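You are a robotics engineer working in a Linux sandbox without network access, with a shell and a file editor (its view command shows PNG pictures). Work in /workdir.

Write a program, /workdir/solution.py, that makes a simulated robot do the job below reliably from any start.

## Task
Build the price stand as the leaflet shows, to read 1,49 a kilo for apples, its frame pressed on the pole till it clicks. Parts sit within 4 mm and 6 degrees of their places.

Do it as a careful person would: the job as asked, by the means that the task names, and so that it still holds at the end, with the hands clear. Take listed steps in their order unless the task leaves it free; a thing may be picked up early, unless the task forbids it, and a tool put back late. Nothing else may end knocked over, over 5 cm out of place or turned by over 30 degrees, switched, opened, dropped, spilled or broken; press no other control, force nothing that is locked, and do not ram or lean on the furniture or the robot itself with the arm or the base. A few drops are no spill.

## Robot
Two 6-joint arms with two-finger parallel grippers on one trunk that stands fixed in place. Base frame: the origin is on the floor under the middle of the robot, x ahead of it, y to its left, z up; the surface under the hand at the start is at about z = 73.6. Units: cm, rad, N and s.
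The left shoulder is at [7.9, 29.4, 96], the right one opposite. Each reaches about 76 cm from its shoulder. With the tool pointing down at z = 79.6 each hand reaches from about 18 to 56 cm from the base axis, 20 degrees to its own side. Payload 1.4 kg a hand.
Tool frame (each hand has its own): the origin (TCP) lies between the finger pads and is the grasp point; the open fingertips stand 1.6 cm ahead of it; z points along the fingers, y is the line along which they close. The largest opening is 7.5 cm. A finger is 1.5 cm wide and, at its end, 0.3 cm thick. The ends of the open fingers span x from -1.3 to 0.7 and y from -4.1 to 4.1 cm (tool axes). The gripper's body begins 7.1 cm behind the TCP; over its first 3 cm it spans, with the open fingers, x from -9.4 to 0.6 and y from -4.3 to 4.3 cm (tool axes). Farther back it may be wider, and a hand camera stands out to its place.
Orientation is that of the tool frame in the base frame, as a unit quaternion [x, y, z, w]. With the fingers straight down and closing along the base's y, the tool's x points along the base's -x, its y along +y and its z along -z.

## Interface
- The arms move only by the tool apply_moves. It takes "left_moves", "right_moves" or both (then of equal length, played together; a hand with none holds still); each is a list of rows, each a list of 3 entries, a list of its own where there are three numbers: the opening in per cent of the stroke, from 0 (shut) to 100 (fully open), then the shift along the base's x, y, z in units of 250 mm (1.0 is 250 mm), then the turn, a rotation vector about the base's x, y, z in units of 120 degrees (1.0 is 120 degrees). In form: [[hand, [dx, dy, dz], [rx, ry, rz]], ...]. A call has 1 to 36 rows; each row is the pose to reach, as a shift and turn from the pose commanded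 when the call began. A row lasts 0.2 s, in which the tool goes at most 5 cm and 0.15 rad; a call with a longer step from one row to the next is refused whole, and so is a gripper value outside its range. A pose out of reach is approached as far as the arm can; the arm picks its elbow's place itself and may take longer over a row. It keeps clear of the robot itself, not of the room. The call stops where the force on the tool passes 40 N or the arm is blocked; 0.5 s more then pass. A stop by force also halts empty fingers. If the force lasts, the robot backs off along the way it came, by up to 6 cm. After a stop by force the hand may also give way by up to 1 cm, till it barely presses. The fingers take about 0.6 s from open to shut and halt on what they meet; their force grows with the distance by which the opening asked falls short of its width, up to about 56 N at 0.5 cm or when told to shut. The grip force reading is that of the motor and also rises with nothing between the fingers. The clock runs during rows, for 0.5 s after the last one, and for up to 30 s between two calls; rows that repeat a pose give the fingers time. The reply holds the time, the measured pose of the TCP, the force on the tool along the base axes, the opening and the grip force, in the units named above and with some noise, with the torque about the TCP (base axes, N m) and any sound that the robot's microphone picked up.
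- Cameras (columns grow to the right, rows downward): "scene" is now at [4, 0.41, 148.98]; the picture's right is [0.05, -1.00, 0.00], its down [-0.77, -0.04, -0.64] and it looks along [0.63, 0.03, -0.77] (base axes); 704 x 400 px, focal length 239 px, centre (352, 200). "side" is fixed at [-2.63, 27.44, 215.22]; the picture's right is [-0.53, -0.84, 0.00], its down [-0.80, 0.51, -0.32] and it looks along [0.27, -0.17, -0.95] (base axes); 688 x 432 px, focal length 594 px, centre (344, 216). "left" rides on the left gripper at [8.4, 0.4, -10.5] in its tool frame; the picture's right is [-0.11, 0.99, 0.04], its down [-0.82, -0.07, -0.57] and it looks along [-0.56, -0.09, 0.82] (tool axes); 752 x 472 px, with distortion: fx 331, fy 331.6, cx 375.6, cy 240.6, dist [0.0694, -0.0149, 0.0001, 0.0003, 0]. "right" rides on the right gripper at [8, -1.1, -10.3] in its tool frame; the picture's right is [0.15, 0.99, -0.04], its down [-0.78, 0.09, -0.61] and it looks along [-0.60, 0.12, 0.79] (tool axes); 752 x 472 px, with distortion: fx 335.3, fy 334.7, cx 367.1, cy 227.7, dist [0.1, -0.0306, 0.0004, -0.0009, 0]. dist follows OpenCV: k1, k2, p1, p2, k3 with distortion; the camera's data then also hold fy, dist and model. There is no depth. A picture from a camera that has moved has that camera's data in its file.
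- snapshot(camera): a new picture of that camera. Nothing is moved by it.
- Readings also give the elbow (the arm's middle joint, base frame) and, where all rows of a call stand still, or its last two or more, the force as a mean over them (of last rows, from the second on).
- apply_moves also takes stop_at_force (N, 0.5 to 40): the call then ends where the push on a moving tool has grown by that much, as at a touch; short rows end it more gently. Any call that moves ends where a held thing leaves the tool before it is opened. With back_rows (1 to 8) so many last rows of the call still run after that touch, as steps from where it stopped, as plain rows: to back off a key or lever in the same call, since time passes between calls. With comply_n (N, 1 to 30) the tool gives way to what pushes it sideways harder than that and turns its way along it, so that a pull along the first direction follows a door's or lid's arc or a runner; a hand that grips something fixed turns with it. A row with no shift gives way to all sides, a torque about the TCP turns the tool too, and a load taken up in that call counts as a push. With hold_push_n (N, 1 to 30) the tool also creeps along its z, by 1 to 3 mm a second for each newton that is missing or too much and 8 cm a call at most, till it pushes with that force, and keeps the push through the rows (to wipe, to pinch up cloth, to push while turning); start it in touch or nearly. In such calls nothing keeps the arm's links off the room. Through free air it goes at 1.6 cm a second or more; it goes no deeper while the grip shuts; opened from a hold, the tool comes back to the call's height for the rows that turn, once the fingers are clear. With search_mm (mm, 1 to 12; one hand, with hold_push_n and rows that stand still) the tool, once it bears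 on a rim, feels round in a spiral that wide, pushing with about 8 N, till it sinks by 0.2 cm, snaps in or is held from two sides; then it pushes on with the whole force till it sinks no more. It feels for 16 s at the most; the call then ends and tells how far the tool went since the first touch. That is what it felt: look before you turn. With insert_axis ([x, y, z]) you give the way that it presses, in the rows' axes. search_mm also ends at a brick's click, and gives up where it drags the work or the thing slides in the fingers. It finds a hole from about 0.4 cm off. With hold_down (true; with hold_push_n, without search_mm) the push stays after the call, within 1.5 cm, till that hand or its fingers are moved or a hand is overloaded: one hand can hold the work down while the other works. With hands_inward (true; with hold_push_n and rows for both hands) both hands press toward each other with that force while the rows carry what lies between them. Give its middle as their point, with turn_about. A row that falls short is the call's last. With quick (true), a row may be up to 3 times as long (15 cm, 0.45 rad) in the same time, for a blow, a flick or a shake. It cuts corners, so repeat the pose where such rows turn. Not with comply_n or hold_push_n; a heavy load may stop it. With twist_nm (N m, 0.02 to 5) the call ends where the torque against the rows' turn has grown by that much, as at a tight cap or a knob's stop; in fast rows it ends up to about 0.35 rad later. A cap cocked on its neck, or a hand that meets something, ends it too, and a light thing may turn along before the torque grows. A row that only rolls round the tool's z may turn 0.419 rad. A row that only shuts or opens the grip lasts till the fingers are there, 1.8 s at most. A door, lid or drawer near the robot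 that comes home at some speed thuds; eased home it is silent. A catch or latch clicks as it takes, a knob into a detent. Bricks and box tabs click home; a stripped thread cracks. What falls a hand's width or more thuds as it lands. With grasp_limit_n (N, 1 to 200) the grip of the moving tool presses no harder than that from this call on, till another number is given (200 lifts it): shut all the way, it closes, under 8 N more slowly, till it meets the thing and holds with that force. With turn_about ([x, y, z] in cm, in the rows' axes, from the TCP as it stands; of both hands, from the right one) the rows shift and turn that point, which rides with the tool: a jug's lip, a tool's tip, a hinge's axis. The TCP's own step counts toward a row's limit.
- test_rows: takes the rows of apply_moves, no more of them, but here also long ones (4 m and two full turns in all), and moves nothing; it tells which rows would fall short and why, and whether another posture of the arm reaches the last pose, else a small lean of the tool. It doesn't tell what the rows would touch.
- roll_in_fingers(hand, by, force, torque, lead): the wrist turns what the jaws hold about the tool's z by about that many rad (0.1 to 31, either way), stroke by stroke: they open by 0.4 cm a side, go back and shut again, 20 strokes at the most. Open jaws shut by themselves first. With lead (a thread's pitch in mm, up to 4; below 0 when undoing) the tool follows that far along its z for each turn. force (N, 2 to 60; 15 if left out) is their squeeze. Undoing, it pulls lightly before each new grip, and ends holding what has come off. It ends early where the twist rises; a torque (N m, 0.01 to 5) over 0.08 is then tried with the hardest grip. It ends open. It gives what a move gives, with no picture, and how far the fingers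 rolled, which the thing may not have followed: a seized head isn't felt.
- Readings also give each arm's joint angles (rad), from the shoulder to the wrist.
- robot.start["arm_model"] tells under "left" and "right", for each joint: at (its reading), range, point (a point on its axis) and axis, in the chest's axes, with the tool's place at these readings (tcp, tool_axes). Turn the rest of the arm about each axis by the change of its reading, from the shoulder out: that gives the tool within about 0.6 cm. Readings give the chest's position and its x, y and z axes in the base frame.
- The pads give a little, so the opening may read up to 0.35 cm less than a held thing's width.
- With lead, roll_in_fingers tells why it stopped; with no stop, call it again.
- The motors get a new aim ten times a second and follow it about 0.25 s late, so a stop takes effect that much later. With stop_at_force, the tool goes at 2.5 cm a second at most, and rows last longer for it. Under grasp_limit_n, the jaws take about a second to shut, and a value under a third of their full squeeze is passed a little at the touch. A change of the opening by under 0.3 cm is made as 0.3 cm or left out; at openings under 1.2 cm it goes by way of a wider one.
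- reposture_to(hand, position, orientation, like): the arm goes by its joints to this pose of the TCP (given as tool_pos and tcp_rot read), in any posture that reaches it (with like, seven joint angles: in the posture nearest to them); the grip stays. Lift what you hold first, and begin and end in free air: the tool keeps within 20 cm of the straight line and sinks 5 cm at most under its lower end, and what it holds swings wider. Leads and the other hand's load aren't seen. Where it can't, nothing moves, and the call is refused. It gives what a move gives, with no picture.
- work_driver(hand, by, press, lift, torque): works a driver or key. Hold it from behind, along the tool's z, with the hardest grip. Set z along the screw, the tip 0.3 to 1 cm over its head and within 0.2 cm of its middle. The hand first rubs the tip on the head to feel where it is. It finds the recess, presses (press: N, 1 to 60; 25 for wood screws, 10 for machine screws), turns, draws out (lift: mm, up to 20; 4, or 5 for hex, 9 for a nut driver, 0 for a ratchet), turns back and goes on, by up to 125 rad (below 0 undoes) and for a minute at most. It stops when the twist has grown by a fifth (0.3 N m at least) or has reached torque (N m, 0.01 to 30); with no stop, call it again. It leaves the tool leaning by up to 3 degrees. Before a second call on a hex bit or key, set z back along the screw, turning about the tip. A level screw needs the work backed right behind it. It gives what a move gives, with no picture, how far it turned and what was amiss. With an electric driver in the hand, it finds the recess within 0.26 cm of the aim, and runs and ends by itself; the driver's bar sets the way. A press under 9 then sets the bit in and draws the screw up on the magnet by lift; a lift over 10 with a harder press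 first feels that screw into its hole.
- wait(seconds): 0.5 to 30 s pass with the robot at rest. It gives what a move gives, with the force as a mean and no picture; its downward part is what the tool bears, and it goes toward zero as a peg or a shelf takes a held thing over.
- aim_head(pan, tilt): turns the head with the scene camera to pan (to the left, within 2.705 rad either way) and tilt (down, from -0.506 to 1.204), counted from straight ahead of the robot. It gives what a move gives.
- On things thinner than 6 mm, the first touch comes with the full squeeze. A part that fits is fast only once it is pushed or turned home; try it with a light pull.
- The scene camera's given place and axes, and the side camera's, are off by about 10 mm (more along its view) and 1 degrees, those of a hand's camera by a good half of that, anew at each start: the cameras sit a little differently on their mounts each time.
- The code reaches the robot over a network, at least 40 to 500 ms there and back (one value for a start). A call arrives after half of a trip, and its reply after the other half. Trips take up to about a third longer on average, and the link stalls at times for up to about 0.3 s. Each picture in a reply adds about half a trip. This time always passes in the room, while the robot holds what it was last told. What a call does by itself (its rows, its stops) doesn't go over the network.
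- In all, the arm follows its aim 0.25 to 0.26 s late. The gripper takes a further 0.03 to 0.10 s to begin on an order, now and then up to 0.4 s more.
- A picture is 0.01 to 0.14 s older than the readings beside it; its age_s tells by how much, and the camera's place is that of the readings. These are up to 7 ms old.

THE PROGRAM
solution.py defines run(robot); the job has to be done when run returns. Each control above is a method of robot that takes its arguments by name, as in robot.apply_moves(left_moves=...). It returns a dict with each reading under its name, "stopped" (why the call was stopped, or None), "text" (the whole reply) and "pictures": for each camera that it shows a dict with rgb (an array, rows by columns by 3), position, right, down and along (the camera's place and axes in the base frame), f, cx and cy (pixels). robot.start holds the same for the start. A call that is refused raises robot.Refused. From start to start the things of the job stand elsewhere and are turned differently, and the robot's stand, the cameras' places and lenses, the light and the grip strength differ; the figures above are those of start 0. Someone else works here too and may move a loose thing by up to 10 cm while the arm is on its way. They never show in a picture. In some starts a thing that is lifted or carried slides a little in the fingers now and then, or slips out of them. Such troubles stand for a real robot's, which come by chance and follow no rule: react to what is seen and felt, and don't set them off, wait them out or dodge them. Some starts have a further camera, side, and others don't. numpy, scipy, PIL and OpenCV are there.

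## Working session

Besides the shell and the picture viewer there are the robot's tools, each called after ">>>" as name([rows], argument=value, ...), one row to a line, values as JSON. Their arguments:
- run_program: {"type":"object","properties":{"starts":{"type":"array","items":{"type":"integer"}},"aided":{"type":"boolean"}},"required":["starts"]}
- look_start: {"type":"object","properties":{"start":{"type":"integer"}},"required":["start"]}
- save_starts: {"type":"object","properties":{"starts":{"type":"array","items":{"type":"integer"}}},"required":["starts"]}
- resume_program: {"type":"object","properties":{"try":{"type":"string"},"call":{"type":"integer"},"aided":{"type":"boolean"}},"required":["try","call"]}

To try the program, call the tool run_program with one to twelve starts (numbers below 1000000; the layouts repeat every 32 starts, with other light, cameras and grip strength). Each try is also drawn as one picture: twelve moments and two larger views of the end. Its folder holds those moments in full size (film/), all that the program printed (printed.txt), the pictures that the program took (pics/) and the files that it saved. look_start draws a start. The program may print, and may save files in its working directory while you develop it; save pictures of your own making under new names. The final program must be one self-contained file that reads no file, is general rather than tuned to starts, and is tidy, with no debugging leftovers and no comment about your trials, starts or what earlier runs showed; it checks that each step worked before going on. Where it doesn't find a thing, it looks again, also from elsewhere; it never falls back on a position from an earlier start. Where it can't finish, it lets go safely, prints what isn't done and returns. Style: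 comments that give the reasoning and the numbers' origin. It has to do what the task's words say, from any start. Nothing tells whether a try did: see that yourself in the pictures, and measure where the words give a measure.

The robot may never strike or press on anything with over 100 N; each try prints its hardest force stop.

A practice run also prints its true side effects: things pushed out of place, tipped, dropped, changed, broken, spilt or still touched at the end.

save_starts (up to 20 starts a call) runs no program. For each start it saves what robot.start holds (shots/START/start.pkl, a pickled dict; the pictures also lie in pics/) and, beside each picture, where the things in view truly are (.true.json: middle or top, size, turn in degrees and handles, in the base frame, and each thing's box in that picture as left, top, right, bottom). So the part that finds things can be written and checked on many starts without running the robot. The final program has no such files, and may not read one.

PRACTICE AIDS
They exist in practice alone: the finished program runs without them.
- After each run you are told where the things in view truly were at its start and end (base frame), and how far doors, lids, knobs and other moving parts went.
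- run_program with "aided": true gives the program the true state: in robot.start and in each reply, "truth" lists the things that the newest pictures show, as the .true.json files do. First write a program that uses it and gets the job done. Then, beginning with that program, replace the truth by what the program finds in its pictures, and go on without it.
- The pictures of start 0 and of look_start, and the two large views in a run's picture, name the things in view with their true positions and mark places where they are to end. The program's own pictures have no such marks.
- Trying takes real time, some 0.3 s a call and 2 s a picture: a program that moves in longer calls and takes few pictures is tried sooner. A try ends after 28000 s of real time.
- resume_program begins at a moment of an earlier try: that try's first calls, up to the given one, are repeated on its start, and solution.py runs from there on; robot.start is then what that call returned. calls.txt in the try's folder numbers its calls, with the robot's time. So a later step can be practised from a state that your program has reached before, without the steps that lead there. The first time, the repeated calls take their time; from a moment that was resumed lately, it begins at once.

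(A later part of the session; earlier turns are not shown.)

```bash
cd /workdir && cat src/h_job.py
```

```text
# ------------------------------------------------------------------- the job

SEATED = (0.03, 0.03, 0.03, 0.02, 0.02, 0.025)
ENTERED = (0.04, 0.04, 0.6, 0.02, 0.02, 0.025)
ROUND = np.array([(1, 0, 0), (0, 1, 0), (-1, 0, 0), (0, -1, 0), (1, 0, 0), (0, 0, 0)])


class Job(Hands):
    """The leaflet's steps."""

    def seats(self, name):
        """A part's seats on its parent. The pole and the foot are square, so only
        the frame decides which way the stand faces."""
        seats = self.world.at(*JOINTS[name].seat) @ QUARTERS
        if name == "frame":
            return seats[[np.argmin(apart(self.world.poses["pole"] @ seats, self.station)[1])]]
        return seats if name == "pole" else seats[:1]

    def effort(self, station):
        """The cost of the whole job with the stand at a station, by a dry run."""
        world, total, self.station = self.world, 0, station
        saved = dict(world.poses), dict(world.rests)
        world.poses["foot"] = station
        for name, joint in list(JOINTS.items())[1:]:
            goals = world.poses[joint.parent] @ self.seats(name)
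            total += (self.plan(name, Grasps(world, kind_of(name)), goals, tries=6) or [30])[0]
            world.poses[name], world.rests[name] = goals[0], (joint.parent, SEATED, None)
        world.poses, world.rests = saved
        return total

    def rough_effort(self, stations):
        """The same for many stations at once, by the arms' reach alone."""
        world, total, seats = self.world, 0, {"table": stations[:, None, None]}

        def least(arm, costs):
            """Over some of the cheaper grasps, and the four ways round of a square part."""
            i = self.rng.permutation(np.flatnonzero(costs <= costs.min() + 5))[:48 // len(turns)]
            slack = np.min([arm.joints(seats[name] @ turns @ M @ grasps.tool[i])[1] for M in ways], axis=0)
            return np.min(costs[i] + np.where(slack > 0, 2 / (0.5 + abs(slack)), np.inf), axis=(1, 2))

        for name, joint in JOINTS.items():
            seats[name], grasps = seats[joint.parent] @ world.at(*joint.seat), Grasps(world, kind_of(name))
            turns = rz(np.arange(4 if name in ("foot", "pole") else 1)[:, None] * np.pi / 2)
            ways, costs = (np.eye(4), HOVER @ joint.poses(world.scale)[0]), []
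            for arm in self.arms:
                picks = self.pick_costs(arm, name, grasps)
                costs += [least(arm, picks), picks.min() + HANDOVER + least(arm.other, 3 * grasps.cost)]
            total += np.min(costs, axis=0).clip(0, 30)
        return total

    def choose_station(self):
        """Where to build: a free spot, well on the table, that the parts get to
        with little strain and few changes of hands. Near the middle, the idle hand
        can look on best."""
        world, others = self.world, [n for n in self.world.poses if n != "foot"]
        x, y, yaw = grid(range(28, 51, 2), range(-36, 37, 2), rad(range(-145, 0, 20)))
        stations = shift(x, y, world.table) @ rz(yaw)
        foot, frame = placed(stations, world.balls("foot")), placed(stations, world.balls("frame", shift(0, 0, 5))[::3])
        room = world.room(np.hstack([foot, frame]), only=others)
        jut = np.maximum(0.5 - self.inland(foot), 0)
        free, cost = (room > 1.5) & (jut < 2.5), np.full(len(x), np.inf)
        extra = 0.08 * np.hypot(x - 33, y) + abs(yaw + rad(45)) + 5 / np.maximum(room, 1) + 3 * jut
        if free.any():
            cost[free] = extra[free] + self.rough_effort(stations[free])
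        tried = [(self.effort(M) + 1, M) for M in world.poses["foot"] @ QUARTERS
                 if -2.2 < yaw_of(M) < 0 and not self.holder("foot")]
        while len(tried) < 10 and np.isfinite(cost.min()):
            i = np.argmin(cost)
            tried.append((self.effort(stations[i]) + extra[i], stations[i]))
            # What the rough count has missed at this station, it will have at similar ones.
            distance = np.hypot(x - x[i], y - y[i]) / 15 + 2 * abs(yaw - yaw[i])
            cost += np.where(distance < 0.3, np.inf, np.clip(tried[-1][0] + 2 - cost[i], 0, 8) * np.exp(-distance ** 2))
        if not tried:
            raise Trouble("there is no room for the stand")
        self.station = min(tried, key=lambda option: option[0])[1]

    def place_foot(self):
        world = self.world
        self.choose_station()
        goals = self.station @ QUARTERS
        distance, angle = apart(goals, self.place("foot"))
        if not self.holder("foot") and np.any((distance < 1) & (angle < 0.1)):
            return
        arm = self.fetch("foot", goals)
        goal = goals[np.argmin(self.put_costs(arm, "foot", inv(arm.in_hand)[None], vec(arm.width), goals))]
        self.reach(arm, shift(0, 0, LIFT["foot"]) @ goal @ inv(arm.in_hand))
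        self.look([arm], ["foot"], ["foot"])
        arm.trace([shift(0, 0, z) @ world.level(self.place("foot")) @ inv(arm.in_hand) for z in (1.5, -0.8)], 0.5)
        world.move("foot", world.level(self.place("foot")))
        world.rests["foot"] = ("table", ON_TABLE, None)
        self.release(arm, 3)
        self.look([arm], ["foot"], ["foot"])

    def onlookers(self, arm, name, seat):
        """The hands that watch a part go in. The working hand's own camera sees a
        flat part edge-on and can mistake one wall for the next, so the other one
        looks on obliquely, best from the front."""
        def merit(direction):
            x, y, z = direction @ seat[:3, :3]
            return -abs(abs(y) - 0.6) - abs(z - 0.5) - 0.15 * y

        half, _, height = self.world.shape(name).hi.max(0)
        points = apply(seat @ self.world.at(0, 0, JOINTS[name].depth), np.transpose(grid([-half, 0, half], [0], [-4, 1, height])))
        watching = self.face(arm.other, points, merit, (23, 28, 33, 38), self.world.company("foot") + [name],
                             busy=arm.joints(seat @ inv(arm.in_hand))[0])
        return [arm, arm.other] if watching else [arm]

    def insert(self, name):
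        world, joint = self.world, JOINTS[name]
        seats = self.seats(name)
        arm = self.fetch(name, world.poses[joint.parent] @ seats)
        seat = seats[np.argmin(self.put_costs(arm, name, inv(arm.in_hand)[None], vec(arm.width), world.poses[joint.parent] @ seats))]
        marks, way, peg = world.company("foot") + [name], joint.poses(world.scale), joint.way is SPIRAL
        home = 0.5 if kind_of(name) == "tile" else -0.4     # a tile drops its last bit: the fingers don't fit into its pocket

        def tool(M):
            return world.poses[joint.parent] @ seat @ M @ inv(arm.in_hand)

        def offset():
            return (inv(world.poses[joint.parent] @ seat) @ self.place(name))[:3, 3]

        def watch():
            before = arm.in_hand
            self.look(eyes, marks, [name, joint.parent])
            if apart(before, arm.in_hand)[1] > 0.2:     # too much for the way as it was planned
                raise Trouble(f"the {name} has turned in the fingers")
            self.note("off", twist(inv(world.poses[joint.parent] @ seat) @ self.place(name)))

        def down():
            return "snap" in arm.heard or offset()[2] < home + 1.4

        def enter(way):
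            """One try to get the part into its opening and down."""
            watch()
            arm.line(tool(way[0]), step=0.5)
            watch()
            arm.settle(tool(way[0]), vec(0.12, 0.12, 0.35, 0.025, 0.025, 0.015), arm.in_hand)
            against = shift(*-0.25 * peg * arm.skid())
            arm.trace([tool(way[1]), *against @ tool(way[2:-1]), tool(way[-1])], 0.2)
            if "snap" in arm.heard:
                return True
            watch()
            x, y, z = offset()
            self.note("try", len(eyes), np.round([x, y, z - joint.depth * world.scale], 2))
            if abs(x) > 0.4 or abs(y) > 0.3 or z > joint.depth * world.scale - 0.45:
                return False
            arm.trace([tool(shift(0, 0, max(z, home))), tool(shift(0, 0, home))], 0.3)
            if not down():      # askew, it wedges; rocking by 3 degrees frees it
                self.note("try", "rock")
                arm.trace([tool(turn(0.05 * side * [peg, 1, 0], joint.depth * UP) @ shift(0, 0, home)) for side in ROUND], 0.3)
            return down()

        self.reach(arm, tool(HOVER @ way[0]))
        self.note("mark", name)
        eyes, bias = self.onlookers(arm, name, world.poses[joint.parent] @ seat), np.zeros(3)
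        for _ in range(4):
            if enter(shift(*bias) @ way):
                break
            bias -= 0.25 * peg * offset() * [1, 1, 0]       # or it would miss the same way again
            arm.trace([shift(0, 0, way[0][2, 3] + 1 - offset()[2]) @ arm.tool], 0.4)
        else:
            raise Trouble(f"the {name} doesn't go in")
        for force in (12, 17, 22, 27, 32) if name == "frame" else ():
            if "snap" not in arm.heard:
                arm.press(force)
                self.note("try", force)
        if name == "frame" and "snap" not in arm.heard:
            raise Trouble("the frame doesn't click")
        world.move(name, self.place(name))
        world.rests[name] = (joint.parent, ENTERED, seat)
        self.release(arm, 1.2)
        self.verify(eyes, [name])

    def verify(self, eyes, names):
        """Looks whether parts that were let go sit on their seats."""
        world = self.world
        for name in names:
            parent, _, seat = world.rests[name]
            world.move(name, world.poses[parent] @ seat)
            # The click vouches for the frame's height.
            world.rests[name] = (parent, SEATED if name == "frame" else ENTERED, seat)
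        self.look(eyes, world.company("foot"), names)
        for name in names:
            parent, _, seat = world.rests[name]
            height = (inv(world.poses[parent] @ seat) @ world.poses[name])[2, 3]
            self.note("height", height)
            if height > 0.35:
                raise Trouble(f"the {name} sits {height:.1f} cm too high")
            world.rests[name] = (parent, SEATED, seat)

    def inspect(self, names):
        """With the hands clear, looks at the stand from its front. Gives those of
        the parts that are not on their seats or don't read as they should, the
        latter with their reading."""
        world, amiss = self.world, {}
        points = apply(world.poses["foot"] @ rz(yaw_of(self.station) - yaw_of(world.poses["foot"])),
                       np.transpose(grid([-9, 0, 9], [0], [5, 14, 23])))
        front = unit(apply(world.poses["frame"] if world.rests["frame"][0] == "pole" else self.station, [0, -90, 40]) - points.mean(0))
        arm = next((arm for arm in self.arms[::-1] if self.face(arm, points, lambda u: 3 * u @ front, (26, 31, 36), world.company("foot"))), None)
        if arm is None:
            raise Trouble("no hand gets to look at the stand")
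        for name in names:
            label = None
            try:
                self.verify([arm], [name])
                label = kind_of(name) in ("tile", "card") and self.figure({arm.side: arm.view}, arm.side, name)
                if label and label not in name + " apples":
                    raise Trouble(f"the {name} reads as \"{label}\"")
            except Trouble as trouble:
                print("Check:", trouble)
                amiss[name] = label
        return amiss

    def withdraw(self):
        """Takes both arms away from the things, an empty hand along its fingers
        and a full one upward, and notes a part that has left its hand."""
        for arm in self.arms:
            if arm.held:
                arm.send([arm.aim])     # the fingers go on shutting
                if arm.width < 0.6 * arm.firm - 0.02:
                    self.world.settle(arm.held, self.world.level(self.place(arm.held)))
                    arm.held, arm.load = None, 0
        for arm in 2 * sorted(self.arms, key=lambda arm: bool(arm.held)):       # one may be in the other's way
            with contextlib.suppress(Trouble):
                if self.room(arm, arm.q) < 2:
                    arm.trace([shift(0, 0, 5) @ arm.tool if arm.held else arm.tool @ BACK], 0.6)
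            with contextlib.suppress(Trouble):
                self.park(arm)
                arm.opening = 0 if arm.held else STROKE     # shut, the fingers hide more from the camera

    def recover(self, name):
        """After a trouble: stands back and sees where things are now. Tells whether
        the part is in its place after all."""
        self.withdraw()
        views = self.overview()
        for plate in PLATES:
            if not self.holder(plate):
                self.seek(views, "scene", plate, 14) or self.seek(views, "scene", plate, *ANYWHERE)
        if self.holder(name) or name in ("foot", "check"):
            return False
        amiss = {name: None} if self.world.rests[name][2] is None else self.inspect([name])
        if amiss and amiss[name] != "back":
            self.seek(views, "scene", name, 25)
            self.find(name, self.world.middle(name))
        return not amiss

    def put_down(self, arm):
        """Leaves what a hand holds on a free spot of the table, as low as it can."""
        world, name = self.world, arm.held
        x, y, yaw, pitch = grid(range(30, 56, 4), range(-44, 45, 4), rad(range(0, 360, 45)), rad([-45, 0, 45]))
        tools = shift(x, y, 0) @ rz(yaw) @ DOWN @ ry(pitch)
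        tools = tools[self.inland(placed(tools, world.balls(name, arm.in_hand))) > 10]      # it may topple and roll
        heights = placed(tools, world.balls(name, arm.in_hand))[..., 2]
        tools[:, 2, 3] = world.table + 4 - np.minimum(heights.min(1), -2)
        q, slack = arm.joints(tools)
        i = np.argmax(np.minimum(np.minimum(self.room(arm, q), slack), 2.5) - 0.1 * np.ptp(heights, axis=1))
        self.go(arm, q[i])
        arm.trace([shift(0, 0, -4) @ tools[i]], 0.5)
        self.release(arm, 3)
        self.park(arm)

    def step(self, name, attempt):
        """Does one step. Gives the steps that turn out to need doing again."""
        self.daring = 0.5 * min(attempt, 2)
        if name == "survey":
            self.withdraw()
            self.survey(attempt)
        elif attempt and self.recover(name):
            pass
        elif name == "foot":
            self.place_foot()
        elif name == "check":
            self.withdraw()
            amiss = list(self.inspect(list(JOINTS)[3:]))
            return amiss + ["check"] * bool(amiss)
        else:
            self.insert(name)
        return []

    def build(self):
        steps, attempts = ["survey", *JOINTS, "check"], collections.Counter()
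        while steps and attempts[steps[0]] < 7:
            name = steps[0]
            self.note("=====", name)
            try:
                steps = self.step(name, attempts[name]) + steps[1:]
            except (Trouble, self.robot.Refused) as trouble:
                print(f"Trouble with the {name}: {trouble}")
            attempts[name] += 1
        print("Not done: " + ", ".join(steps) if steps else "The price stand is built.")
        for arm in self.arms:
            with contextlib.suppress(Trouble, self.robot.Refused):
                self.withdraw()
                if arm.held:
                    self.put_down(arm)


def run(robot):
    Job(robot).build()
```

```bash
cd /workdir && cat src/g_hands.py
```

```text
# ------------------------------------------------------------------ grasping

class Grasps:
    """All the ways to hold a kind of part, as arrays: the tool's pose in the
    part's axes, a lean that the part is given first, the width between the pads,
    the opening to come with, the side to come from in the tool's axes, whether the
    fingertips go down to the ground, and a cost."""

    def __init__(self, world, kind):
        # The wide card can turn between the pads. So it is held near its middle and
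        # with the middle of the pads, which is 0.5 cm beside the TCP.
        rows, card = [], kind == "card"

        def add(points, axes, pitches, width, cost, depth=0.0, leans=(np.eye(4),), spare=2.6, plumb=False, low=False):
            for point, roll, pitch in itertools.product(points, (0, np.pi), rad(pitches)):
                tool = world.at(*point) @ axes @ rz(roll) @ ry(pitch) @ shift(0.5 * card, 0, -depth)
                for lean in leans:
                    opening = min(width * world.scale + spare + 2 * norm(apply(lean, point) - point), STROKE)
                    rows.append((tool, lean, width * world.scale, opening, apply(ry(-pitch * plumb), -UP), low,
                                 cost + pitch ** 2 + 0.1 * abs(point[0]) * card))

        across, behind, before = rz(np.pi / 2) @ DOWN, rx(np.pi / 2) @ rz(np.pi / 2), rx(-np.pi / 2) @ rz(np.pi / 2)
        if kind == "foot":
            for axes in (DOWN, across):
                add([(0, 0, 2.3)], axes, range(-50, 51, 10), 2.594, 0, depth=0.6)
        if kind == "pole":
            for axes in (DOWN, across):
                add([(0, 0, 5.8)], axes, range(-90, 91, 15), 1.4, 0, leans=rz(rad(range(-12, 13, 6))))
                # If it stands free close to the card, with the hand tilted away from that.
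                add([(0, 0, 6)], axes, range(-60, 61, 10), 1.4, 1.5, depth=0.7, spare=1.5,
                    leans=[turn(tilt * axes[:3, 0] + yaw * UP, 6 * UP) for tilt, yaw in zip(*grid(*[rad([-14, 0, 14])] * 2))])
            for axes in QUARTERS @ behind:      # with the very tips, if it lies
                add([(0, 0, 1.5), (0, 0, 4.5), (0, 0, 6)], axes, range(-45, 46, 15), 1.4, 5, depth=1, spare=1.8, low=True)
        if kind == "frame":
            # By its faces over the socket, to mount it; across its height or by
            # the socket, to lift it off the table.
            add([(0, -0.07, 5.3)], DOWN, range(-20, 21, 10), 2.02, 0)
            for y, cost in ((1.0, 1), (1.4, 2)):
                add([(x, y, 4.7) for x in (-7, -5.5, 5.5, 7)], rx(np.pi / 2), range(-50, 51, 10), 5.4, cost, spare=1.7)
            add([(0, 0.1, 0.9)], behind, range(-60, 61, 10), 2.18, 4, depth=1.1, plumb=True)
            add([(0, 0.45, 0.7), (0, 0.4, 0.2)], behind, range(-54, 55, 3), 2.18, 5, depth=1.1, plumb=True,
                leans=ry(rad([-12, 0, 12])))
            add([(0, -0.2, 0.8)], before, range(-60, 61, 10), 2.18, 4, depth=1.1, plumb=True)
        if kind == "tile":
            add([(0, 0, 5.0)], DOWN, range(-40, 41, 10), 0.4, 0, depth=0.6, leans=rx(rad([-6, 0, 6])))
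            add([(0, 0, 5.0)], across, range(-50, 51, 10), 4.0, 4, depth=0.8, spare=1.8)
            # If it has fallen: by its faces from the side, or flat by its edges.
            add([(0, 0, 1.5)], DOWN, (-110, -90, -70, 70, 90, 110), 0.4, 4, depth=1.5)
            for axes in (behind, before):
                add([(0, 0, 1.5), (0, 0, 2.7)], axes, range(-30, 31, 10), 4.0, 6, depth=1.5, spare=1.4, low=True)
                add([(x, 0, 2.9) for x in (-1.2, 0, 1.2)], axes @ rz(np.pi / 2), range(-30, 31, 10), 5.8, 7,
                    depth=1.5, spare=1.4, low=True)
        if card:
            # By its top or a side; and by its bottom, on its way from one hand to the other and back.
            tilts = rx(rad(range(-8, 9, 4)))
            add([(x, 0, 10.5) for x in (-7.5, -4, 0, 4, 7.5)], DOWN, range(-90, 91, 15), 0.4, 0, leans=tilts)
            add([(-7.5, 0, 8), (7.5, 0, 8)], DOWN, (-90, -75, -60, 60, 75, 90), 0.4, 1, leans=tilts)
            add([(x, 0, 1.5) for x in (-6, 0, 6)], np.eye(4), range(-60, 61, 30), 0.4, 1)
            # If it stands square to an outstretched arm, it is turned a little together with its board.
            tilts, yaws = grid(rad([-6, 0, 6]), rad([-15, -8, 8, 15]))
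            add([(0, 0, 10.5)], DOWN, (-60, -45, 45, 60), 0.4, 0.5, leans=rz(yaws) @ rx(tilts), spare=4.5)
        self.tool, self.lean, self.width, self.opening, self.away, self.low, self.cost = map(np.array, zip(*rows))
        self.cost = self.cost + 20 * apart(self.lean, np.eye(4))[1]
        self.lift = LIFT[kind] + 2.5 * self.low
        self.play = 1.3 * card      # two hands on the card see it edge-on, and so not how far apart they are

    def back(self, distance=6):
        """The shifts to where the tool waits; at 6 cm its fingertips are 3 cm or
        more from the part."""
        return pose(p=distance * self.away)

    def lifts(self, part):
        """The ways up for a part at that pose: along itself, if it stands in a holder."""
        return self.lift[:, None] * (UP if lying(part) else (part @ self.lean)[:, :3, 2])


# How far a part is lifted to get clear, and how far above its seat it may be let go.
LIFT = {"foot": 4, "pole": 3.5, "frame": 3, "tile": 4, "card": 5.5}
DROP = {"foot": 0, "pole": 0, "frame": 0, "tile": 2, "card": 0}
HOVER = shift(0, 0, 2.5)    # a part before its way in: more than the readings may be off
BACK = shift(0, 0, -5)      # the tool after it has let go
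# How well the open hand has to sit: along the pads it matters little.
SNUG = vec(0.3, 0.1, 0.2, 0.02, 0.04, 0.02)
WEIGHT = {"foot": 10.5, "frame": 1.6, "card": 1.0}     # N, as the arms feel it; the rest weighs next to nothing
HANDOVER = 4                # cost of changing hands
MEETING = (26, -14, 94), (48, 14, 110)      # corners of the space in which that is done


class Hands(Survey):
    """Picking parts up and passing them from hand to hand."""

    def pick_costs(self, arm, name, grasps):
        """The cost of taking a part with each grasp. Open or shut, the fingers may
        meet nothing else, save that the tips of a low grasp touch the ground."""
        part, giver = self.place(name), self.holder(name)
        tools = part @ grasps.lean @ grasps.tool
        ways = [tools, tools @ grasps.back(3), tools @ grasps.back()] + [pose(p=grasps.lifts(part)) @ tools] * (not giver)
        strains = [self.strain(arm, shift(0, 0, 0.8 * grasps.low) @ way, grasps.opening, alone=not giver) for way in ways]
        fingers = np.hstack([arm.hand(tools, width)[:, 7:] for width in (grasps.opening, grasps.width)])
        fingers[..., 2] = np.maximum(fingers[..., 2].T, fingers[..., 2].min(1) + 0.8 * grasps.low).T
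        free = self.world.room(fingers, without=[name]) > 0
        if giver:
            free &= self.leeway(giver, inv(giver.in_hand), giver.width, grasps) > 0.2
        risk = 60 * self.askew(name, part @ grasps.lean)
        for other in filter(self.world.wobbly, set(self.world.poses) - {name}):
            gap = self.world.room(np.hstack([arm.hand(way, grasps.opening) for way in ways]), only=[other])
            risk += 3 * np.maximum(2.5 - gap, 0) ** 2
        return np.where(free, grasps.cost + np.max(strains, axis=0) + risk, np.inf)

    def askew(self, name, poses):
        """How far these poses of a part are from safe ones. Held askew in its holder,
        it would wedge and take the plate up with it: a flat part at a tilt of about 7
        degrees, the pole at a turn of 11."""
        world = self.world
        if lying(world.poses[name]) or world.wobbly(name) or self.holder(name):
            return 0
        if name == "pole":
            return np.maximum(np.min([apart(M, poses)[1] for M in world.poses["board"] @ QUARTERS], axis=0) - rad(5), 0)
        return np.maximum(np.arcsin(norm(poses[:, :2, 2], axis=1)) - rad(6.5), 0)

    def put_costs(self, arm, name, tools, widths, goals):
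        """The cost of putting a part down with each grasp, for each goal. A tile is
        only firm enough for that when held from its top."""
        before, costs = self.place(name), []
        saved, arm.held, arm.other.held = (arm.held, arm.other.held), None, None
        for goal in goals:
            self.world.move(name, goal @ self.world.at(0, 0, DROP[kind_of(name)]))
            low, high = self.world.poses[name] @ tools, goal @ HOVER @ JOINTS[name].poses(self.world.scale)[0] @ tools
            costs.append(np.max([self.strain(arm, way, widths + 1.4) for way in (high, low, low @ BACK)], axis=0))
            if name == "frame":
                # The push that clicks aims 5 cm lower and 3 cm nearer, and the robot refuses an aim in its own body.
                costs[-1] -= 3 * np.minimum(self.world.room(arm.hand(shift(-3, 0, -5) @ low, widths), self.world.poses), 0)
        arm.held, arm.other.held = saved
        self.world.move(name, before)
        return np.where((kind_of(name) == "tile") & (tools[:, 2, 2] > -0.57), np.inf, costs)

    def leeway(self, giver, grasp, width, grasps):
        """The gap between a hand that holds a part and the other one, for each of
        the latter's grasps: as that comes, as both hold, and as the first lets go."""
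        gaps = []
        for ours, theirs in ((width, grasps.opening), (width, grasps.width), (min(width + 2.5, STROKE), grasps.width)):
            a, b = giver.hand(grasp, ours), giver.other.hand(grasps.tool, theirs)
            gaps += [gap_between(a, b) - grasps.play, gap_between(a[:7], b[:, :7]) - 3.5]
        return np.where(grasps.lean[:, :3, :3].trace(0, 1, 2) == 3, np.min(gaps, axis=0), 0)

    def onward_costs(self, name, grasps, goals, relay=False):
        """For each arm and grasp, the cost of putting the part at a goal or, with
        `relay`, of holding it while the other hand takes a grasp that can."""
        puts = {arm: self.put_costs(arm, name, grasps.tool, grasps.width, goals).min(0) for arm in self.arms}
        costs = dict(puts)
        for arm in self.arms * relay:
            theirs = puts[arm.other] + grasps.cost + 2 * HANDOVER
            for j in np.argsort(theirs)[:12]:
                apart_enough = self.leeway(arm.other, grasps.tool[j], grasps.width[j], grasps) > 0.7
                costs[arm] = np.minimum(costs[arm], np.where(apart_enough, theirs[j], np.inf))
        return costs

    def meeting(self, giver, name, grasp, width, grasps, costs):
        """Joint angles at which the giver can hold a part out, in the air between
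        the arms, so that the other hand gets it by a grasp of low cost. Poses are
        drawn at random, and then ever more closely round the best ones."""
        taker, load, gap = giver.other, self.world.balls(name, inv(grasp)), self.leeway(giver, grasp, width, grasps)
        costs = np.where(gap > 0.5, costs + grasps.cost, np.inf)
        if np.isinf(costs.min()):
            return None
        j = self.rng.choice(np.flatnonzero(costs < costs.min() + 5), 3000)
        turns, spots = Rotation.from_quat(self.rng.normal(size=(3000, 4))), self.rng.uniform(*MEETING, (3000, 3))
        for spread in (0.3, 0.2, 0.1, 0):
            parts = pose(turns.as_matrix(), spots)
            takes = parts @ grasps.tool[j]
            (q, _, theirs, waiting), slacks = zip(giver.joints(parts @ grasp), giver.joints(parts @ grasp @ BACK),
                                                  taker.joints(takes), taker.joints(takes @ grasps.back()[j]))
            a, b = giver.balls(q, 6, load[::4]), taker.balls(theirs, STROKE)[:, :16]
            ease = np.min([np.min(slacks, axis=0) - 2, 3 * gap[j], 3 * arm_gap(a[:, :16], b) - 1], axis=0)
            best = np.argsort(-ease)[:200]
            rooms = [self.room(arm, angles[best], STROKE, [name], True) for arm, angles in ((giver, q), (taker, theirs), (taker, waiting))]
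            rooms += [self.world.room(a[best], [name]) - 1, arm_gap(a[best], taker.balls(waiting[best], STROKE)[:, :16]) + 1]
            ease = np.minimum(ease[best], 3 * np.min(rooms, axis=0) - 4.5)
            best = best[np.argsort(costs[j[best]] + 8 / np.maximum(ease, 0.1) - 99 * np.minimum(ease, 0))[:30]]
            j, noise = np.repeat(j[best], 20), self.rng.normal(0, spread, (2, 600, 3))
            turns = Rotation.from_rotvec(noise[0]) * turns[np.repeat(best, 20)]
            spots = np.clip(spots[np.repeat(best, 20)] + 15 * noise[1], *MEETING)
        return q[best[0]] if ease.max() > 0 else None

    def plan(self, name, grasps, goals, relay=False, tries=80):
        """The best way to take a part as (cost, arm, number of the grasp), or None."""
        puts = self.onward_costs(name, grasps, goals)
        onward = self.onward_costs(name, grasps, goals, relay) if relay else puts
        giver, options = self.holder(name), []
        for arm in self.arms:
            if arm is not giver:
                picks, theirs = self.pick_costs(arm, name, grasps), onward[arm.other]
                picks += 0.2 * norm(arm.joints(self.place(name) @ grasps.tool @ grasps.back())[0] - arm.q, axis=1)
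                options += [(cost, arm, i, None) for i, cost in enumerate(picks + (onward if giver else puts)[arm])]
                if not giver:
                    options += [(cost, arm, i, theirs) for i, cost in enumerate(picks + HANDOVER + theirs.min())]
        for n, (cost, arm, i, theirs) in enumerate(sorted(options, key=lambda option: option[0])):
            if np.isinf(cost):
                break
            if theirs is None or n < tries and self.meeting(arm, name, grasps.tool[i], grasps.width[i], grasps, theirs) is not None:
                return cost, arm, i
        return None

    def fetch(self, name, goals):
        """Gets a part into a hand that can put it at one of the goals."""
        grasps = Grasps(self.world, kind_of(name))

        def choose():
            for relay, self.daring in itertools.product((False, True), (0, 0.5, 1)):
                plan = self.plan(name, grasps, goals, relay)
                if plan:
                    return plan[1:]
            raise Trouble(f"no hand can reach the {name}")

        arm = self.holder(name) or self.take(name, grasps, choose)
        for passes in range(2):
            holds = np.array([inv(arm.in_hand)] + [arm.grasp] * passes)
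            if np.isfinite(self.put_costs(arm, name, holds, vec(arm.width), goals).min()):
                break
            for relay in (False, True):
                theirs = self.onward_costs(name, grasps, goals, relay)[arm.other]
                q = self.meeting(arm, name, inv(arm.in_hand), arm.width, grasps, theirs)
                if q is not None:
                    break
            else:
                raise Trouble(f"the {name} can't change hands")
            self.go(arm, q)
            self.look([arm], [name], [name])
            arm = self.take(name, grasps, choose)
        self.park(arm.other)
        return arm

    def take(self, name, grasps, choose):
        """Grasps a part by sight and gets it clear of what held it. The grasp is
        chosen anew after the first look, which shows what the arm can truly reach."""
        marks, giver = self.world.company(name), self.holder(name)
        if marks == [name] and not giver and name not in WEIGHT:    # too small to show alone where the camera is
            marks += [n for plate in PLATES for n in self.world.family(plate)]
        for _ in range(4):
            arm, i = choose()
            grasp, eyes = grasps.lean[i] @ grasps.tool[i], [arm, giver] if giver else [arm]
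            arm.opening, far, near = grasps.opening[i], grasp @ grasps.back()[i], grasp @ grasps.back(3.5)[i]
            distance, angle = apart(arm.tool, self.place(name) @ far)
            if distance < 3 and angle < 0.25 and arm.doubt < 0.25:
                break
            if not giver:
                self.park(arm.other)
            self.reach(arm, self.place(name) @ far)
            self.look(eyes, marks, [name])
        arm.line(self.place(name) @ far, self.place(name) @ near)
        self.look(eyes, marks, [name])
        arm.settle(self.place(name) @ near, 2 * SNUG)
        low = grasps.low[i] and not giver       # then the hand is aimed from 1 cm over the ground
        arm.line(shift(0, 0, low) @ self.place(name) @ grasp, step=0.7)
        self.look(eyes, marks, [name])
        arm.settle(shift(0, 0, low) @ self.place(name) @ grasp, SNUG)
        part, way_up = self.place(name) @ grasps.lean[i], grasps.lifts(self.place(name))[i]
        if low:
            arm.trace([self.place(name) @ grasp], 0.3)
            arm.press(3)
        arm.grip(0)
        if not max(grasps.width[i] - 0.55, 0.03) < arm.width < grasps.width[i] + 0.35:
            arm.grip(grasps.opening[i])
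            raise Trouble(f"the fingers didn't close on the {name} as they should")
        if name == "card" and "board" in marks:
            self.world.move("board", self.world.level(part @ inv(self.place(name)) @ self.place("board")))
        arm.held, arm.grasp, arm.in_hand = name, grasps.tool[i], inv(arm.tool) @ part
        arm.in_hand, arm.heard, arm.firm = arm.squared(), "", arm.width
        self.world.rests[name], arm.load = (arm.side, GRIPPED, None), WEIGHT.get(name, 0) * self.world.scale ** 3
        if giver:
            self.release(giver, 2.5)
            self.look([arm], [name], [name])
        else:
            self.lift(arm, marks, way_up)
        return arm

    def lift(self, arm, marks, way):
        """Lifts a grasped part. If it doesn't come up alone, it is set down again.
        A plate's weight holds the soft arm back by 1.3 to 2 cm, its own friction
        seldom by over 0.8."""
        name, before = arm.held, arm.tool
        others = [n for n in marks if n != name]
        arm.trace([shift(*way) @ before], 0.6)
        short = way[2] - (arm.tool - before)[2, 3]
        share = self.sees([arm], [name] + others, [name]) or len(others) and self.sees([arm], others)
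        if short > 1.5 or share < (SURE if short > 0.8 else FOUND):
            arm.trace([before], 0.6)
            self.world.settle(name, self.place(name))
            self.release(arm, 2)
            raise Trouble(f"the {name} didn't come up as it should")
        if kind_of(name) == "tile" and lying(self.place(name)):     # only now is its top plain to see
            self.figure({arm.side: arm.view}, arm.side, name)
            change = inv(arm.tool @ arm.in_hand) @ self.world.poses[name]
            arm.in_hand, arm.grasp = arm.in_hand @ change, inv(change) @ arm.grasp

    def release(self, arm, by):
        """Opens the fingers by so much and draws the hand back."""
        arm.load = 0
        arm.grip(0)     # takes the strain off the joints first, or the hand would jump
        arm.held = None
        arm.grip(arm.width + by)
        arm.line(arm.tool @ BACK, step=0.8)
```

```bash
cd /workdir && cat src/e_rig.py
```

```text
# ------------------------------------------------------- moving and looking
# How loosely a thing rests: standard deviations of three shifts and three turns.

ON_TABLE = (0.4, 0.4, 0.03, 0.003, 0.003, 0.03)
STANDING = (0.15, 0.15, 0.02, 0.04, 0.02, 0.04)
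LYING = (0.4, 0.4, 0.4, 0.05, 0.05, 0.05)
# Between the pads, in the tool's axes: a part can only slide and turn along them.
GRIPPED = (0.3, 0.04, 0.3, 0.012, 0.06, 0.012)
HEAD_READING = vec(1, 1, 1.5, 0.02, 0.02, 0.02)
TABLE = 73.9    # the nominal height; the robot may stand 1 cm higher or lower
# Shares of matching edge points. A right fit gives 0.6 to 0.9, clutter about 0.2,
# and a fit that has slipped by one edge up to 0.45.
SURE, FOUND = 0.62, 0.48
# The finger's outline that faces the hand camera: x, thickness behind the pad, z.
FINGER_LINE = np.array([[0.92, 1.99, -5.08], [0.76, 0.62, -1.4], [0.55, 0.26, 1.53], [0.55, 0, 1.53],
                        [-0.53, 0, 1.57], [-1.8, 0, 0.15], [-4.14, 0, -3.5]])
HAND_CORNERS = np.transpose(grid([-9.4, 0.8], [-6.2, 6.2], [-10, -6.6]))
# Swung outward, the arms hide nothing of the table from the head.
PARKED = {"left": vec(0.85, 0, 1.6, 1.2, 0, 0), "right": vec(-0.85, 0, 1.6, 1.2, 0, 0)}


class Rig:
    """Both arms, the cameras and what they have found out about the things."""

    def __init__(self, robot):
        self.robot = robot
        self.left, self.right = self.arms = Arm(robot, "left"), Arm(robot, "right")
        self.left.other, self.right.other = self.right, self.left
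        self.rng = np.random.default_rng(0)
        self.world = World(1.0, TABLE)
        self.daring = 0     # how much of the spare in the arms' balls is given up
        self.head, self.head_error = None, np.eye(4)    # its camera as read, and the true one in those axes
        self.brink = vec(30, 0)     # the table's near edge; a cautious guess till it is seen

    def inland(self, points):
        """How far a set of points stays on the table, from its near edge."""
        return (points[..., 0] - self.brink[0] - self.brink[1] * points[..., 1]).min(-1)

    def holder(self, name):
        return next((arm for arm in self.arms if arm.held == name), None)

    def place(self, name):
        """A thing's pose; a held one goes with its hand."""
        for arm in self.arms:
            if arm.held:
                self.world.move(arm.held, arm.tool @ arm.in_hand)
        return self.world.poses.get(name)

    def room(self, arm, q, width=None, without=(), alone=False):
        """The least gap round the arm at these joint angles, with what it holds
        or else with an empty hand of that width. `alone` leaves the other arm out."""
        self.place(None)
        if width is None:
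            # A heavy part sways and sags, so it gets a millimetre more for each newton.
            load = self.world.balls(arm.held, arm.in_hand) + [0, 0, 0, 0.15 * arm.load] if arm.held else ()
            balls, without = arm.balls(q, max(arm.width, arm.opening), load), (arm.held, *without)
        else:
            balls = arm.balls(q, width)
        balls[..., :14, 3] -= self.daring
        gap = self.world.room(balls, without)
        gap = np.minimum(gap, gap_between(balls[..., :2, :], balls[..., 9:, :]) + 1)
        if not alone:
            other = arm.other
            gap = np.minimum(gap, arm_gap(balls, other.balls(other.q, other.width)))
        return gap

    def strain(self, arm, tools, widths, alone=True):
        """The cost of each tool pose: it grows as slack and room run out."""
        q, slack = arm.joints(tools)
        cost, near = np.full(slack.shape, np.inf), slack > -0.3 * self.daring
        if near.any():
            room = self.room(arm, q[near], np.broadcast_to(widths, slack.shape)[near], alone=alone)
            cost[near] = np.where(room > 0.1, 2 / (0.5 + slack[near]) + 0.4 / np.maximum(room, 0.1), np.inf)
        return cost

    def go(self, arm, goal):
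        """Takes an arm to these joint angles on a free way."""
        route = find_route(arm.q, goal, lambda q: self.room(arm, q), self.rng)
        if route is None:
            raise Trouble(f"no free way for the {arm.side} arm")
        arm.travel(route)

    def reach(self, arm, tool):
        """Takes a tool to a pose on a free way."""
        goal, slack = arm.joints(tool)
        if slack < -0.8:
            raise Trouble(f"the {arm.side} hand can't reach that far")
        self.go(arm, goal)

    def park(self, arm):
        if np.abs(arm.q - PARKED[arm.side]).max() > 0.2:
            self.go(arm, PARKED[arm.side])

    def hiders(self, arm, own):
        """The arm's parts as (shape, pose, margin), for its own camera or another."""
        fingers = [Solid(piece * [1, s, 1]) for piece in finger_corners(arm.width) for s in (1, -1)]
        parts = [(finger, arm.tool, 0.07 if own else 0.25) for finger in fingers] + [(Solid(HAND_CORNERS), arm.tool, 0.2)]
        return parts if own else parts + [(Balls(arm.balls(arm.q, arm.width)[:16]), np.eye(4), 0.3)]

    def face(self, arm, points, merit, distances, without=(), busy=None):
        """Takes the hand's camera to where it sees the points, if it can. `merit`
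        rates the directions from the points to the camera. The other arm is left
        room to go on to the joint angles `busy`."""
        middle, other = np.mean(points, axis=0), arm.other
        azimuth, elevation, distance = grid(np.arange(24) * np.pi / 12, rad([8, 20, 32, 45, 60, 75]), distances)
        eyes = shift(*middle) @ rz(azimuth) @ ry(-elevation) @ shift(distance, 0, 0) @ ry(-np.pi / 2)
        # The fingers fill one half of the picture, so aim 17 degrees off its middle.
        tools = eyes[:, None] @ rz(np.arange(12) * np.pi / 6) @ rx(-0.29) @ inv(arm.mount)
        q, slack = arm.joints(tools)
        self.place(None)
        hiders, score = self.hiders(other, False), np.full(slack.shape, -np.inf)
        for i in np.flatnonzero(slack.max(1) > 1):
            eye = eyes[i, :3, 3]
            score[i] = merit(unit(eye - middle)) - 2 * self.world.hidden(eye, points, without, hiders).mean() - 0.01 * distance[i]
        x, y, z = np.moveaxis(apply(inv(tools @ arm.mount), points), -1, 0)
        score -= 2 * np.mean((abs(x) > z) | (y < -0.62 * z) | (y > 0.05 * z), axis=-1)    # out of the free half
        score = np.where(slack > 1, score - 0.05 * norm(q - arm.q, axis=-1), -np.inf).ravel()
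        q = q.reshape(-1, 6)[np.argsort(-score)[:np.isfinite(score).sum()]]
        q = q[arm_gap(arm.balls(q, arm.width), other.balls(other.q if busy is None else busy, STROKE)) > 3]
        for goal in q[self.room(arm, q) > 3][:12:2] if len(q) else ():
            route = find_route(arm.q, goal, lambda q: self.room(arm, q), self.rng)
            if route:
                arm.travel(route)
                return True
        return False

    def calibrate(self, arm):
        """The camera's given place in the hand is about 0.5 cm off. Its own
        fingers show the true one, which is what grasping needs. Of two pictures
        with different backgrounds, the one that matches better is taken."""
        line, results = FINGER_LINE + [0, arm.width / 2, 0], []
        mounts = arm.given_mount @ shift(*grid(*[np.arange(-1.8, 1.81, 0.12)] * 2, np.arange(-3.2, 3.21, 0.16)))
        for view in (View(self.robot.start["pictures"][arm.side]), arm.snapshot()):
            fit = Fit()
            fit.add_view("camera", view, arm.given_mount)
            fit.tie("base", "camera", (0.4, 0.4, 0.7, 0.01, 0.01, 0.01))
            fit.add_body("fingers", Outline([line, line * [1, -1, 1]]), np.eye(4), on="base")
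            likeliest = np.argsort(-fit.rate("fingers", arm.given_mount @ inv(mounts)))[:40:4]
            best_of(fit, [{"camera": M} for M in mounts[likeliest]], (8, 4, 2))
            results.append((fit.quality()[0], fit.poses["camera"]))
        quality, arm.mount = max(results, key=lambda result: result[0])
        self.note("calibrated", [r[0] for r in results], twist(inv(results[0][1]) @ results[1][1]))
        if quality < SURE:      # one finger alone gives 0.5
            raise Trouble(f"the {arm.side} camera doesn't show its fingers")

    def scene(self, names, views, without=(), margin=0.3):
        """A fit of the cameras and the named things, tied as they rest. The other
        things only hide."""
        world, fit = self.world, Fit()
        self.place(None)
        fit.views = views
        if "scene" in views:
            fit.poses["scene"] = self.head @ self.head_error
            fit.tie("base", "scene", HEAD_READING, self.head)
        for arm in self.arms:
            fit.poses[arm.side] = arm.camera
            fit.tie("base", arm.side, arm.doubt * READING, at=inv(arm.mount))
            for own, seen_by in ((True, arm), (False, arm.other)):
                for shape, M, spare in self.hiders(arm, own):
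                    fit.add_block(shape, M, spare, arm.side, [seen_by.side])
        for name, M in world.poses.items():
            if name in names:
                fit.add_body(name, world.shape(name), M)
            elif name not in without:
                fit.add_block(world.shape(name), M, margin)
        for name in names:
            parent, sigma, seat = world.rests[name]
            arm = next((arm for arm in self.arms if arm.side == parent), None)
            if arm:
                fit.tie(parent, name, GRIPPED, inv(arm.mount) @ arm.squared(), at=inv(arm.in_hand))
            elif parent in names:
                fit.tie(parent, name, sigma, seat)
            else:
                fit.tie("base", name, sigma, world.level(world.poses[name]) if sigma is ON_TABLE else None)
        return fit

    def locate(self, fit, arms, more):
        """Finds the hands' cameras one after the other, by the resting things in
        their own pictures. A held part is left out of the onlooker's picture till
        the end, where it tells that part's direction well but not its distance."""
        views, fit.views, bodies = fit.views, {}, dict(fit.bodies)
        marks = [name for name in bodies if not self.holder(name)]
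        for name in set(bodies) - set(marks):
            fit.add_body(name, self.world.shape(name), fit.poses[name], views=[self.holder(name).side])

        def moved(changes):
            return [{n: change @ fit.poses[n] for n in (v, arm.held) if n in fit.poses} for change in changes]

        for arm in sorted(arms, key=lambda arm: bool(arm.held)):
            v, doubt = arm.side, arm.doubt + more
            fit.views[v] = views[v]
            if marks:
                found = [fit.poses[v]] + search(fit, v, marks, doubt, self.rng, int(2 + 5 * doubt))
                best_of(fit, moved(found @ inv(fit.poses[v])), (7, 4, 3), marks, v)
        fit.bodies = bodies
        if arm.held in bodies and len(arms) == 2 and doubt > 0.5:
            middle, eye = apply(fit.poses[arm.held], self.world.shape(arm.held).middle), fit.poses[arm.other.side]
            seen = [apply(eye @ inv(M), middle) for M in search(fit, arm.other.side, [arm.held], doubt, self.rng, 1)]
            best_of(fit, moved(shift(*spot - middle + depth * unit(spot - eye[:3, 3]))
                               for spot in [middle] + seen for depth in np.linspace(-1.8, 1.8, 7)), (6, 3), bodies)

    def fitted(self, views, names, focus, more):
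        """One fit of the hands' pictures, and the share of its worst match."""
        fit = self.scene(names, views)
        self.locate(fit, [getattr(self, side) for side in views], more)
        fit.solve((5, 3, 2))
        for name in focus:
            best_of(fit, [{}] + [{name: M} for M in self.alternatives(fit, name, 3, 1 + more)], (3, 2), [name])
        # A part that shows few points, some of them faint, gets the benefit of the doubt.
        shares = [(share * count + 15 * SURE) / (count + 15) for share, count in map(fit.quality, focus) if count > 10]
        shares += [share for share, count in (fit.quality(view=v) for v in views) if count > 20]
        return float(min(shares, default=0)), fit

    def look(self, arms, names, focus=()):
        """Fits new pictures from these hands and learns from them where the
        tools and the named things are. Those in focus may have slid a little.
        Each of them has to match, and so has each picture as a whole; if that
        isn't sure, the search is made again more widely. A wide part that still
        matches badly from both hands may have turned between the pads. And from
        afar, the lying frame looked much the same with its socket on the other side."""
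        views, results = {arm.side: arm.snapshot() for arm in arms}, []
        held, in_hand = arms[0].held, arms[0].in_hand
        for more in (0, 0.8):
            results.append(self.fitted(views, names, focus, more))
            if results[-1][0] > SURE:
                break
        if held in ("frame", "card") and len(arms) == 2 and all(fit.quality(held)[0] < SURE for _, fit in results):
            for angle in rad([15, -15, 30, -30, 45, -45]):
                arms[0].in_hand = ry(angle) @ in_hand
                share, fit = self.fitted(views, names, focus, 0.4)
                # An unlikely pose has to match better.
                results.append((min(share, fit.quality(held)[0]) - (SURE - FOUND), fit))
            arms[0].in_hand = in_hand
        if "frame" in focus and self.world.rests["frame"][1] is LYING and arms[0].doubt > 0.6:
            before = self.world.poses["frame"]
            self.world.move("frame", before @ turn([0, np.pi, 0], 4.7 * self.world.scale * UP))
            share, fit = self.fitted(views, names, focus, 0.4)
            results.append((share - 0.05, fit))
            self.world.move("frame", before)
        share, fit = max(results, key=lambda result: result[0])
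        self.last, self.shares = fit, [round(float(r[0]), 2) for r in results]
        if share < FOUND:
            raise Trouble(f"the {' and the '.join(focus or names)} can't be seen where expected")
        for arm in self.arms:
            arm.seen_at(fit.poses[arm.side], arm in arms and (len(arms) == 2 or names != [arm.held]))
            if arm.held in names:
                arm.in_hand = inv(arm.tool) @ fit.poses[arm.held]
        self.world.update({name: fit.poses[name] for name in names})
        return share

    def sees(self, arms, names, focus=()):
        """A look that tells how well it matched, and 0 if it didn't."""
        try:
            return self.look(arms, names, focus)
        except Trouble:
            return 0

    def alternatives(self, fit, name, count, spread=1):
        """Other likely poses of a thing within the play of its rest. Thin parts
        have pairs of close edges, between which a local fit can slip."""
        _, _, _, weight = next(tie for tie in fit.ties if tie[1] == name)
        steps = self.rng.normal(size=(1500, 6)) * self.rng.uniform(0.3, 2.5 * spread, (1500, 1)) @ np.linalg.inv(weight).T
        poses = fit.poses[name] @ pose(Rotation.from_rotvec(steps[:, 3:]).as_matrix(), steps[:, :3])
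        corners = self.world.balls(name)[:, :3]
        chosen = [fit.poses[name]]
        for M in poses[np.argsort(-fit.rate(name, poses))[:60]]:
            if len(chosen) <= count and norm(apply(np.array(chosen), corners) - apply(M, corners), axis=2).max(1).min() > 0.3:
                chosen.append(M)
        return chosen[1:]
```

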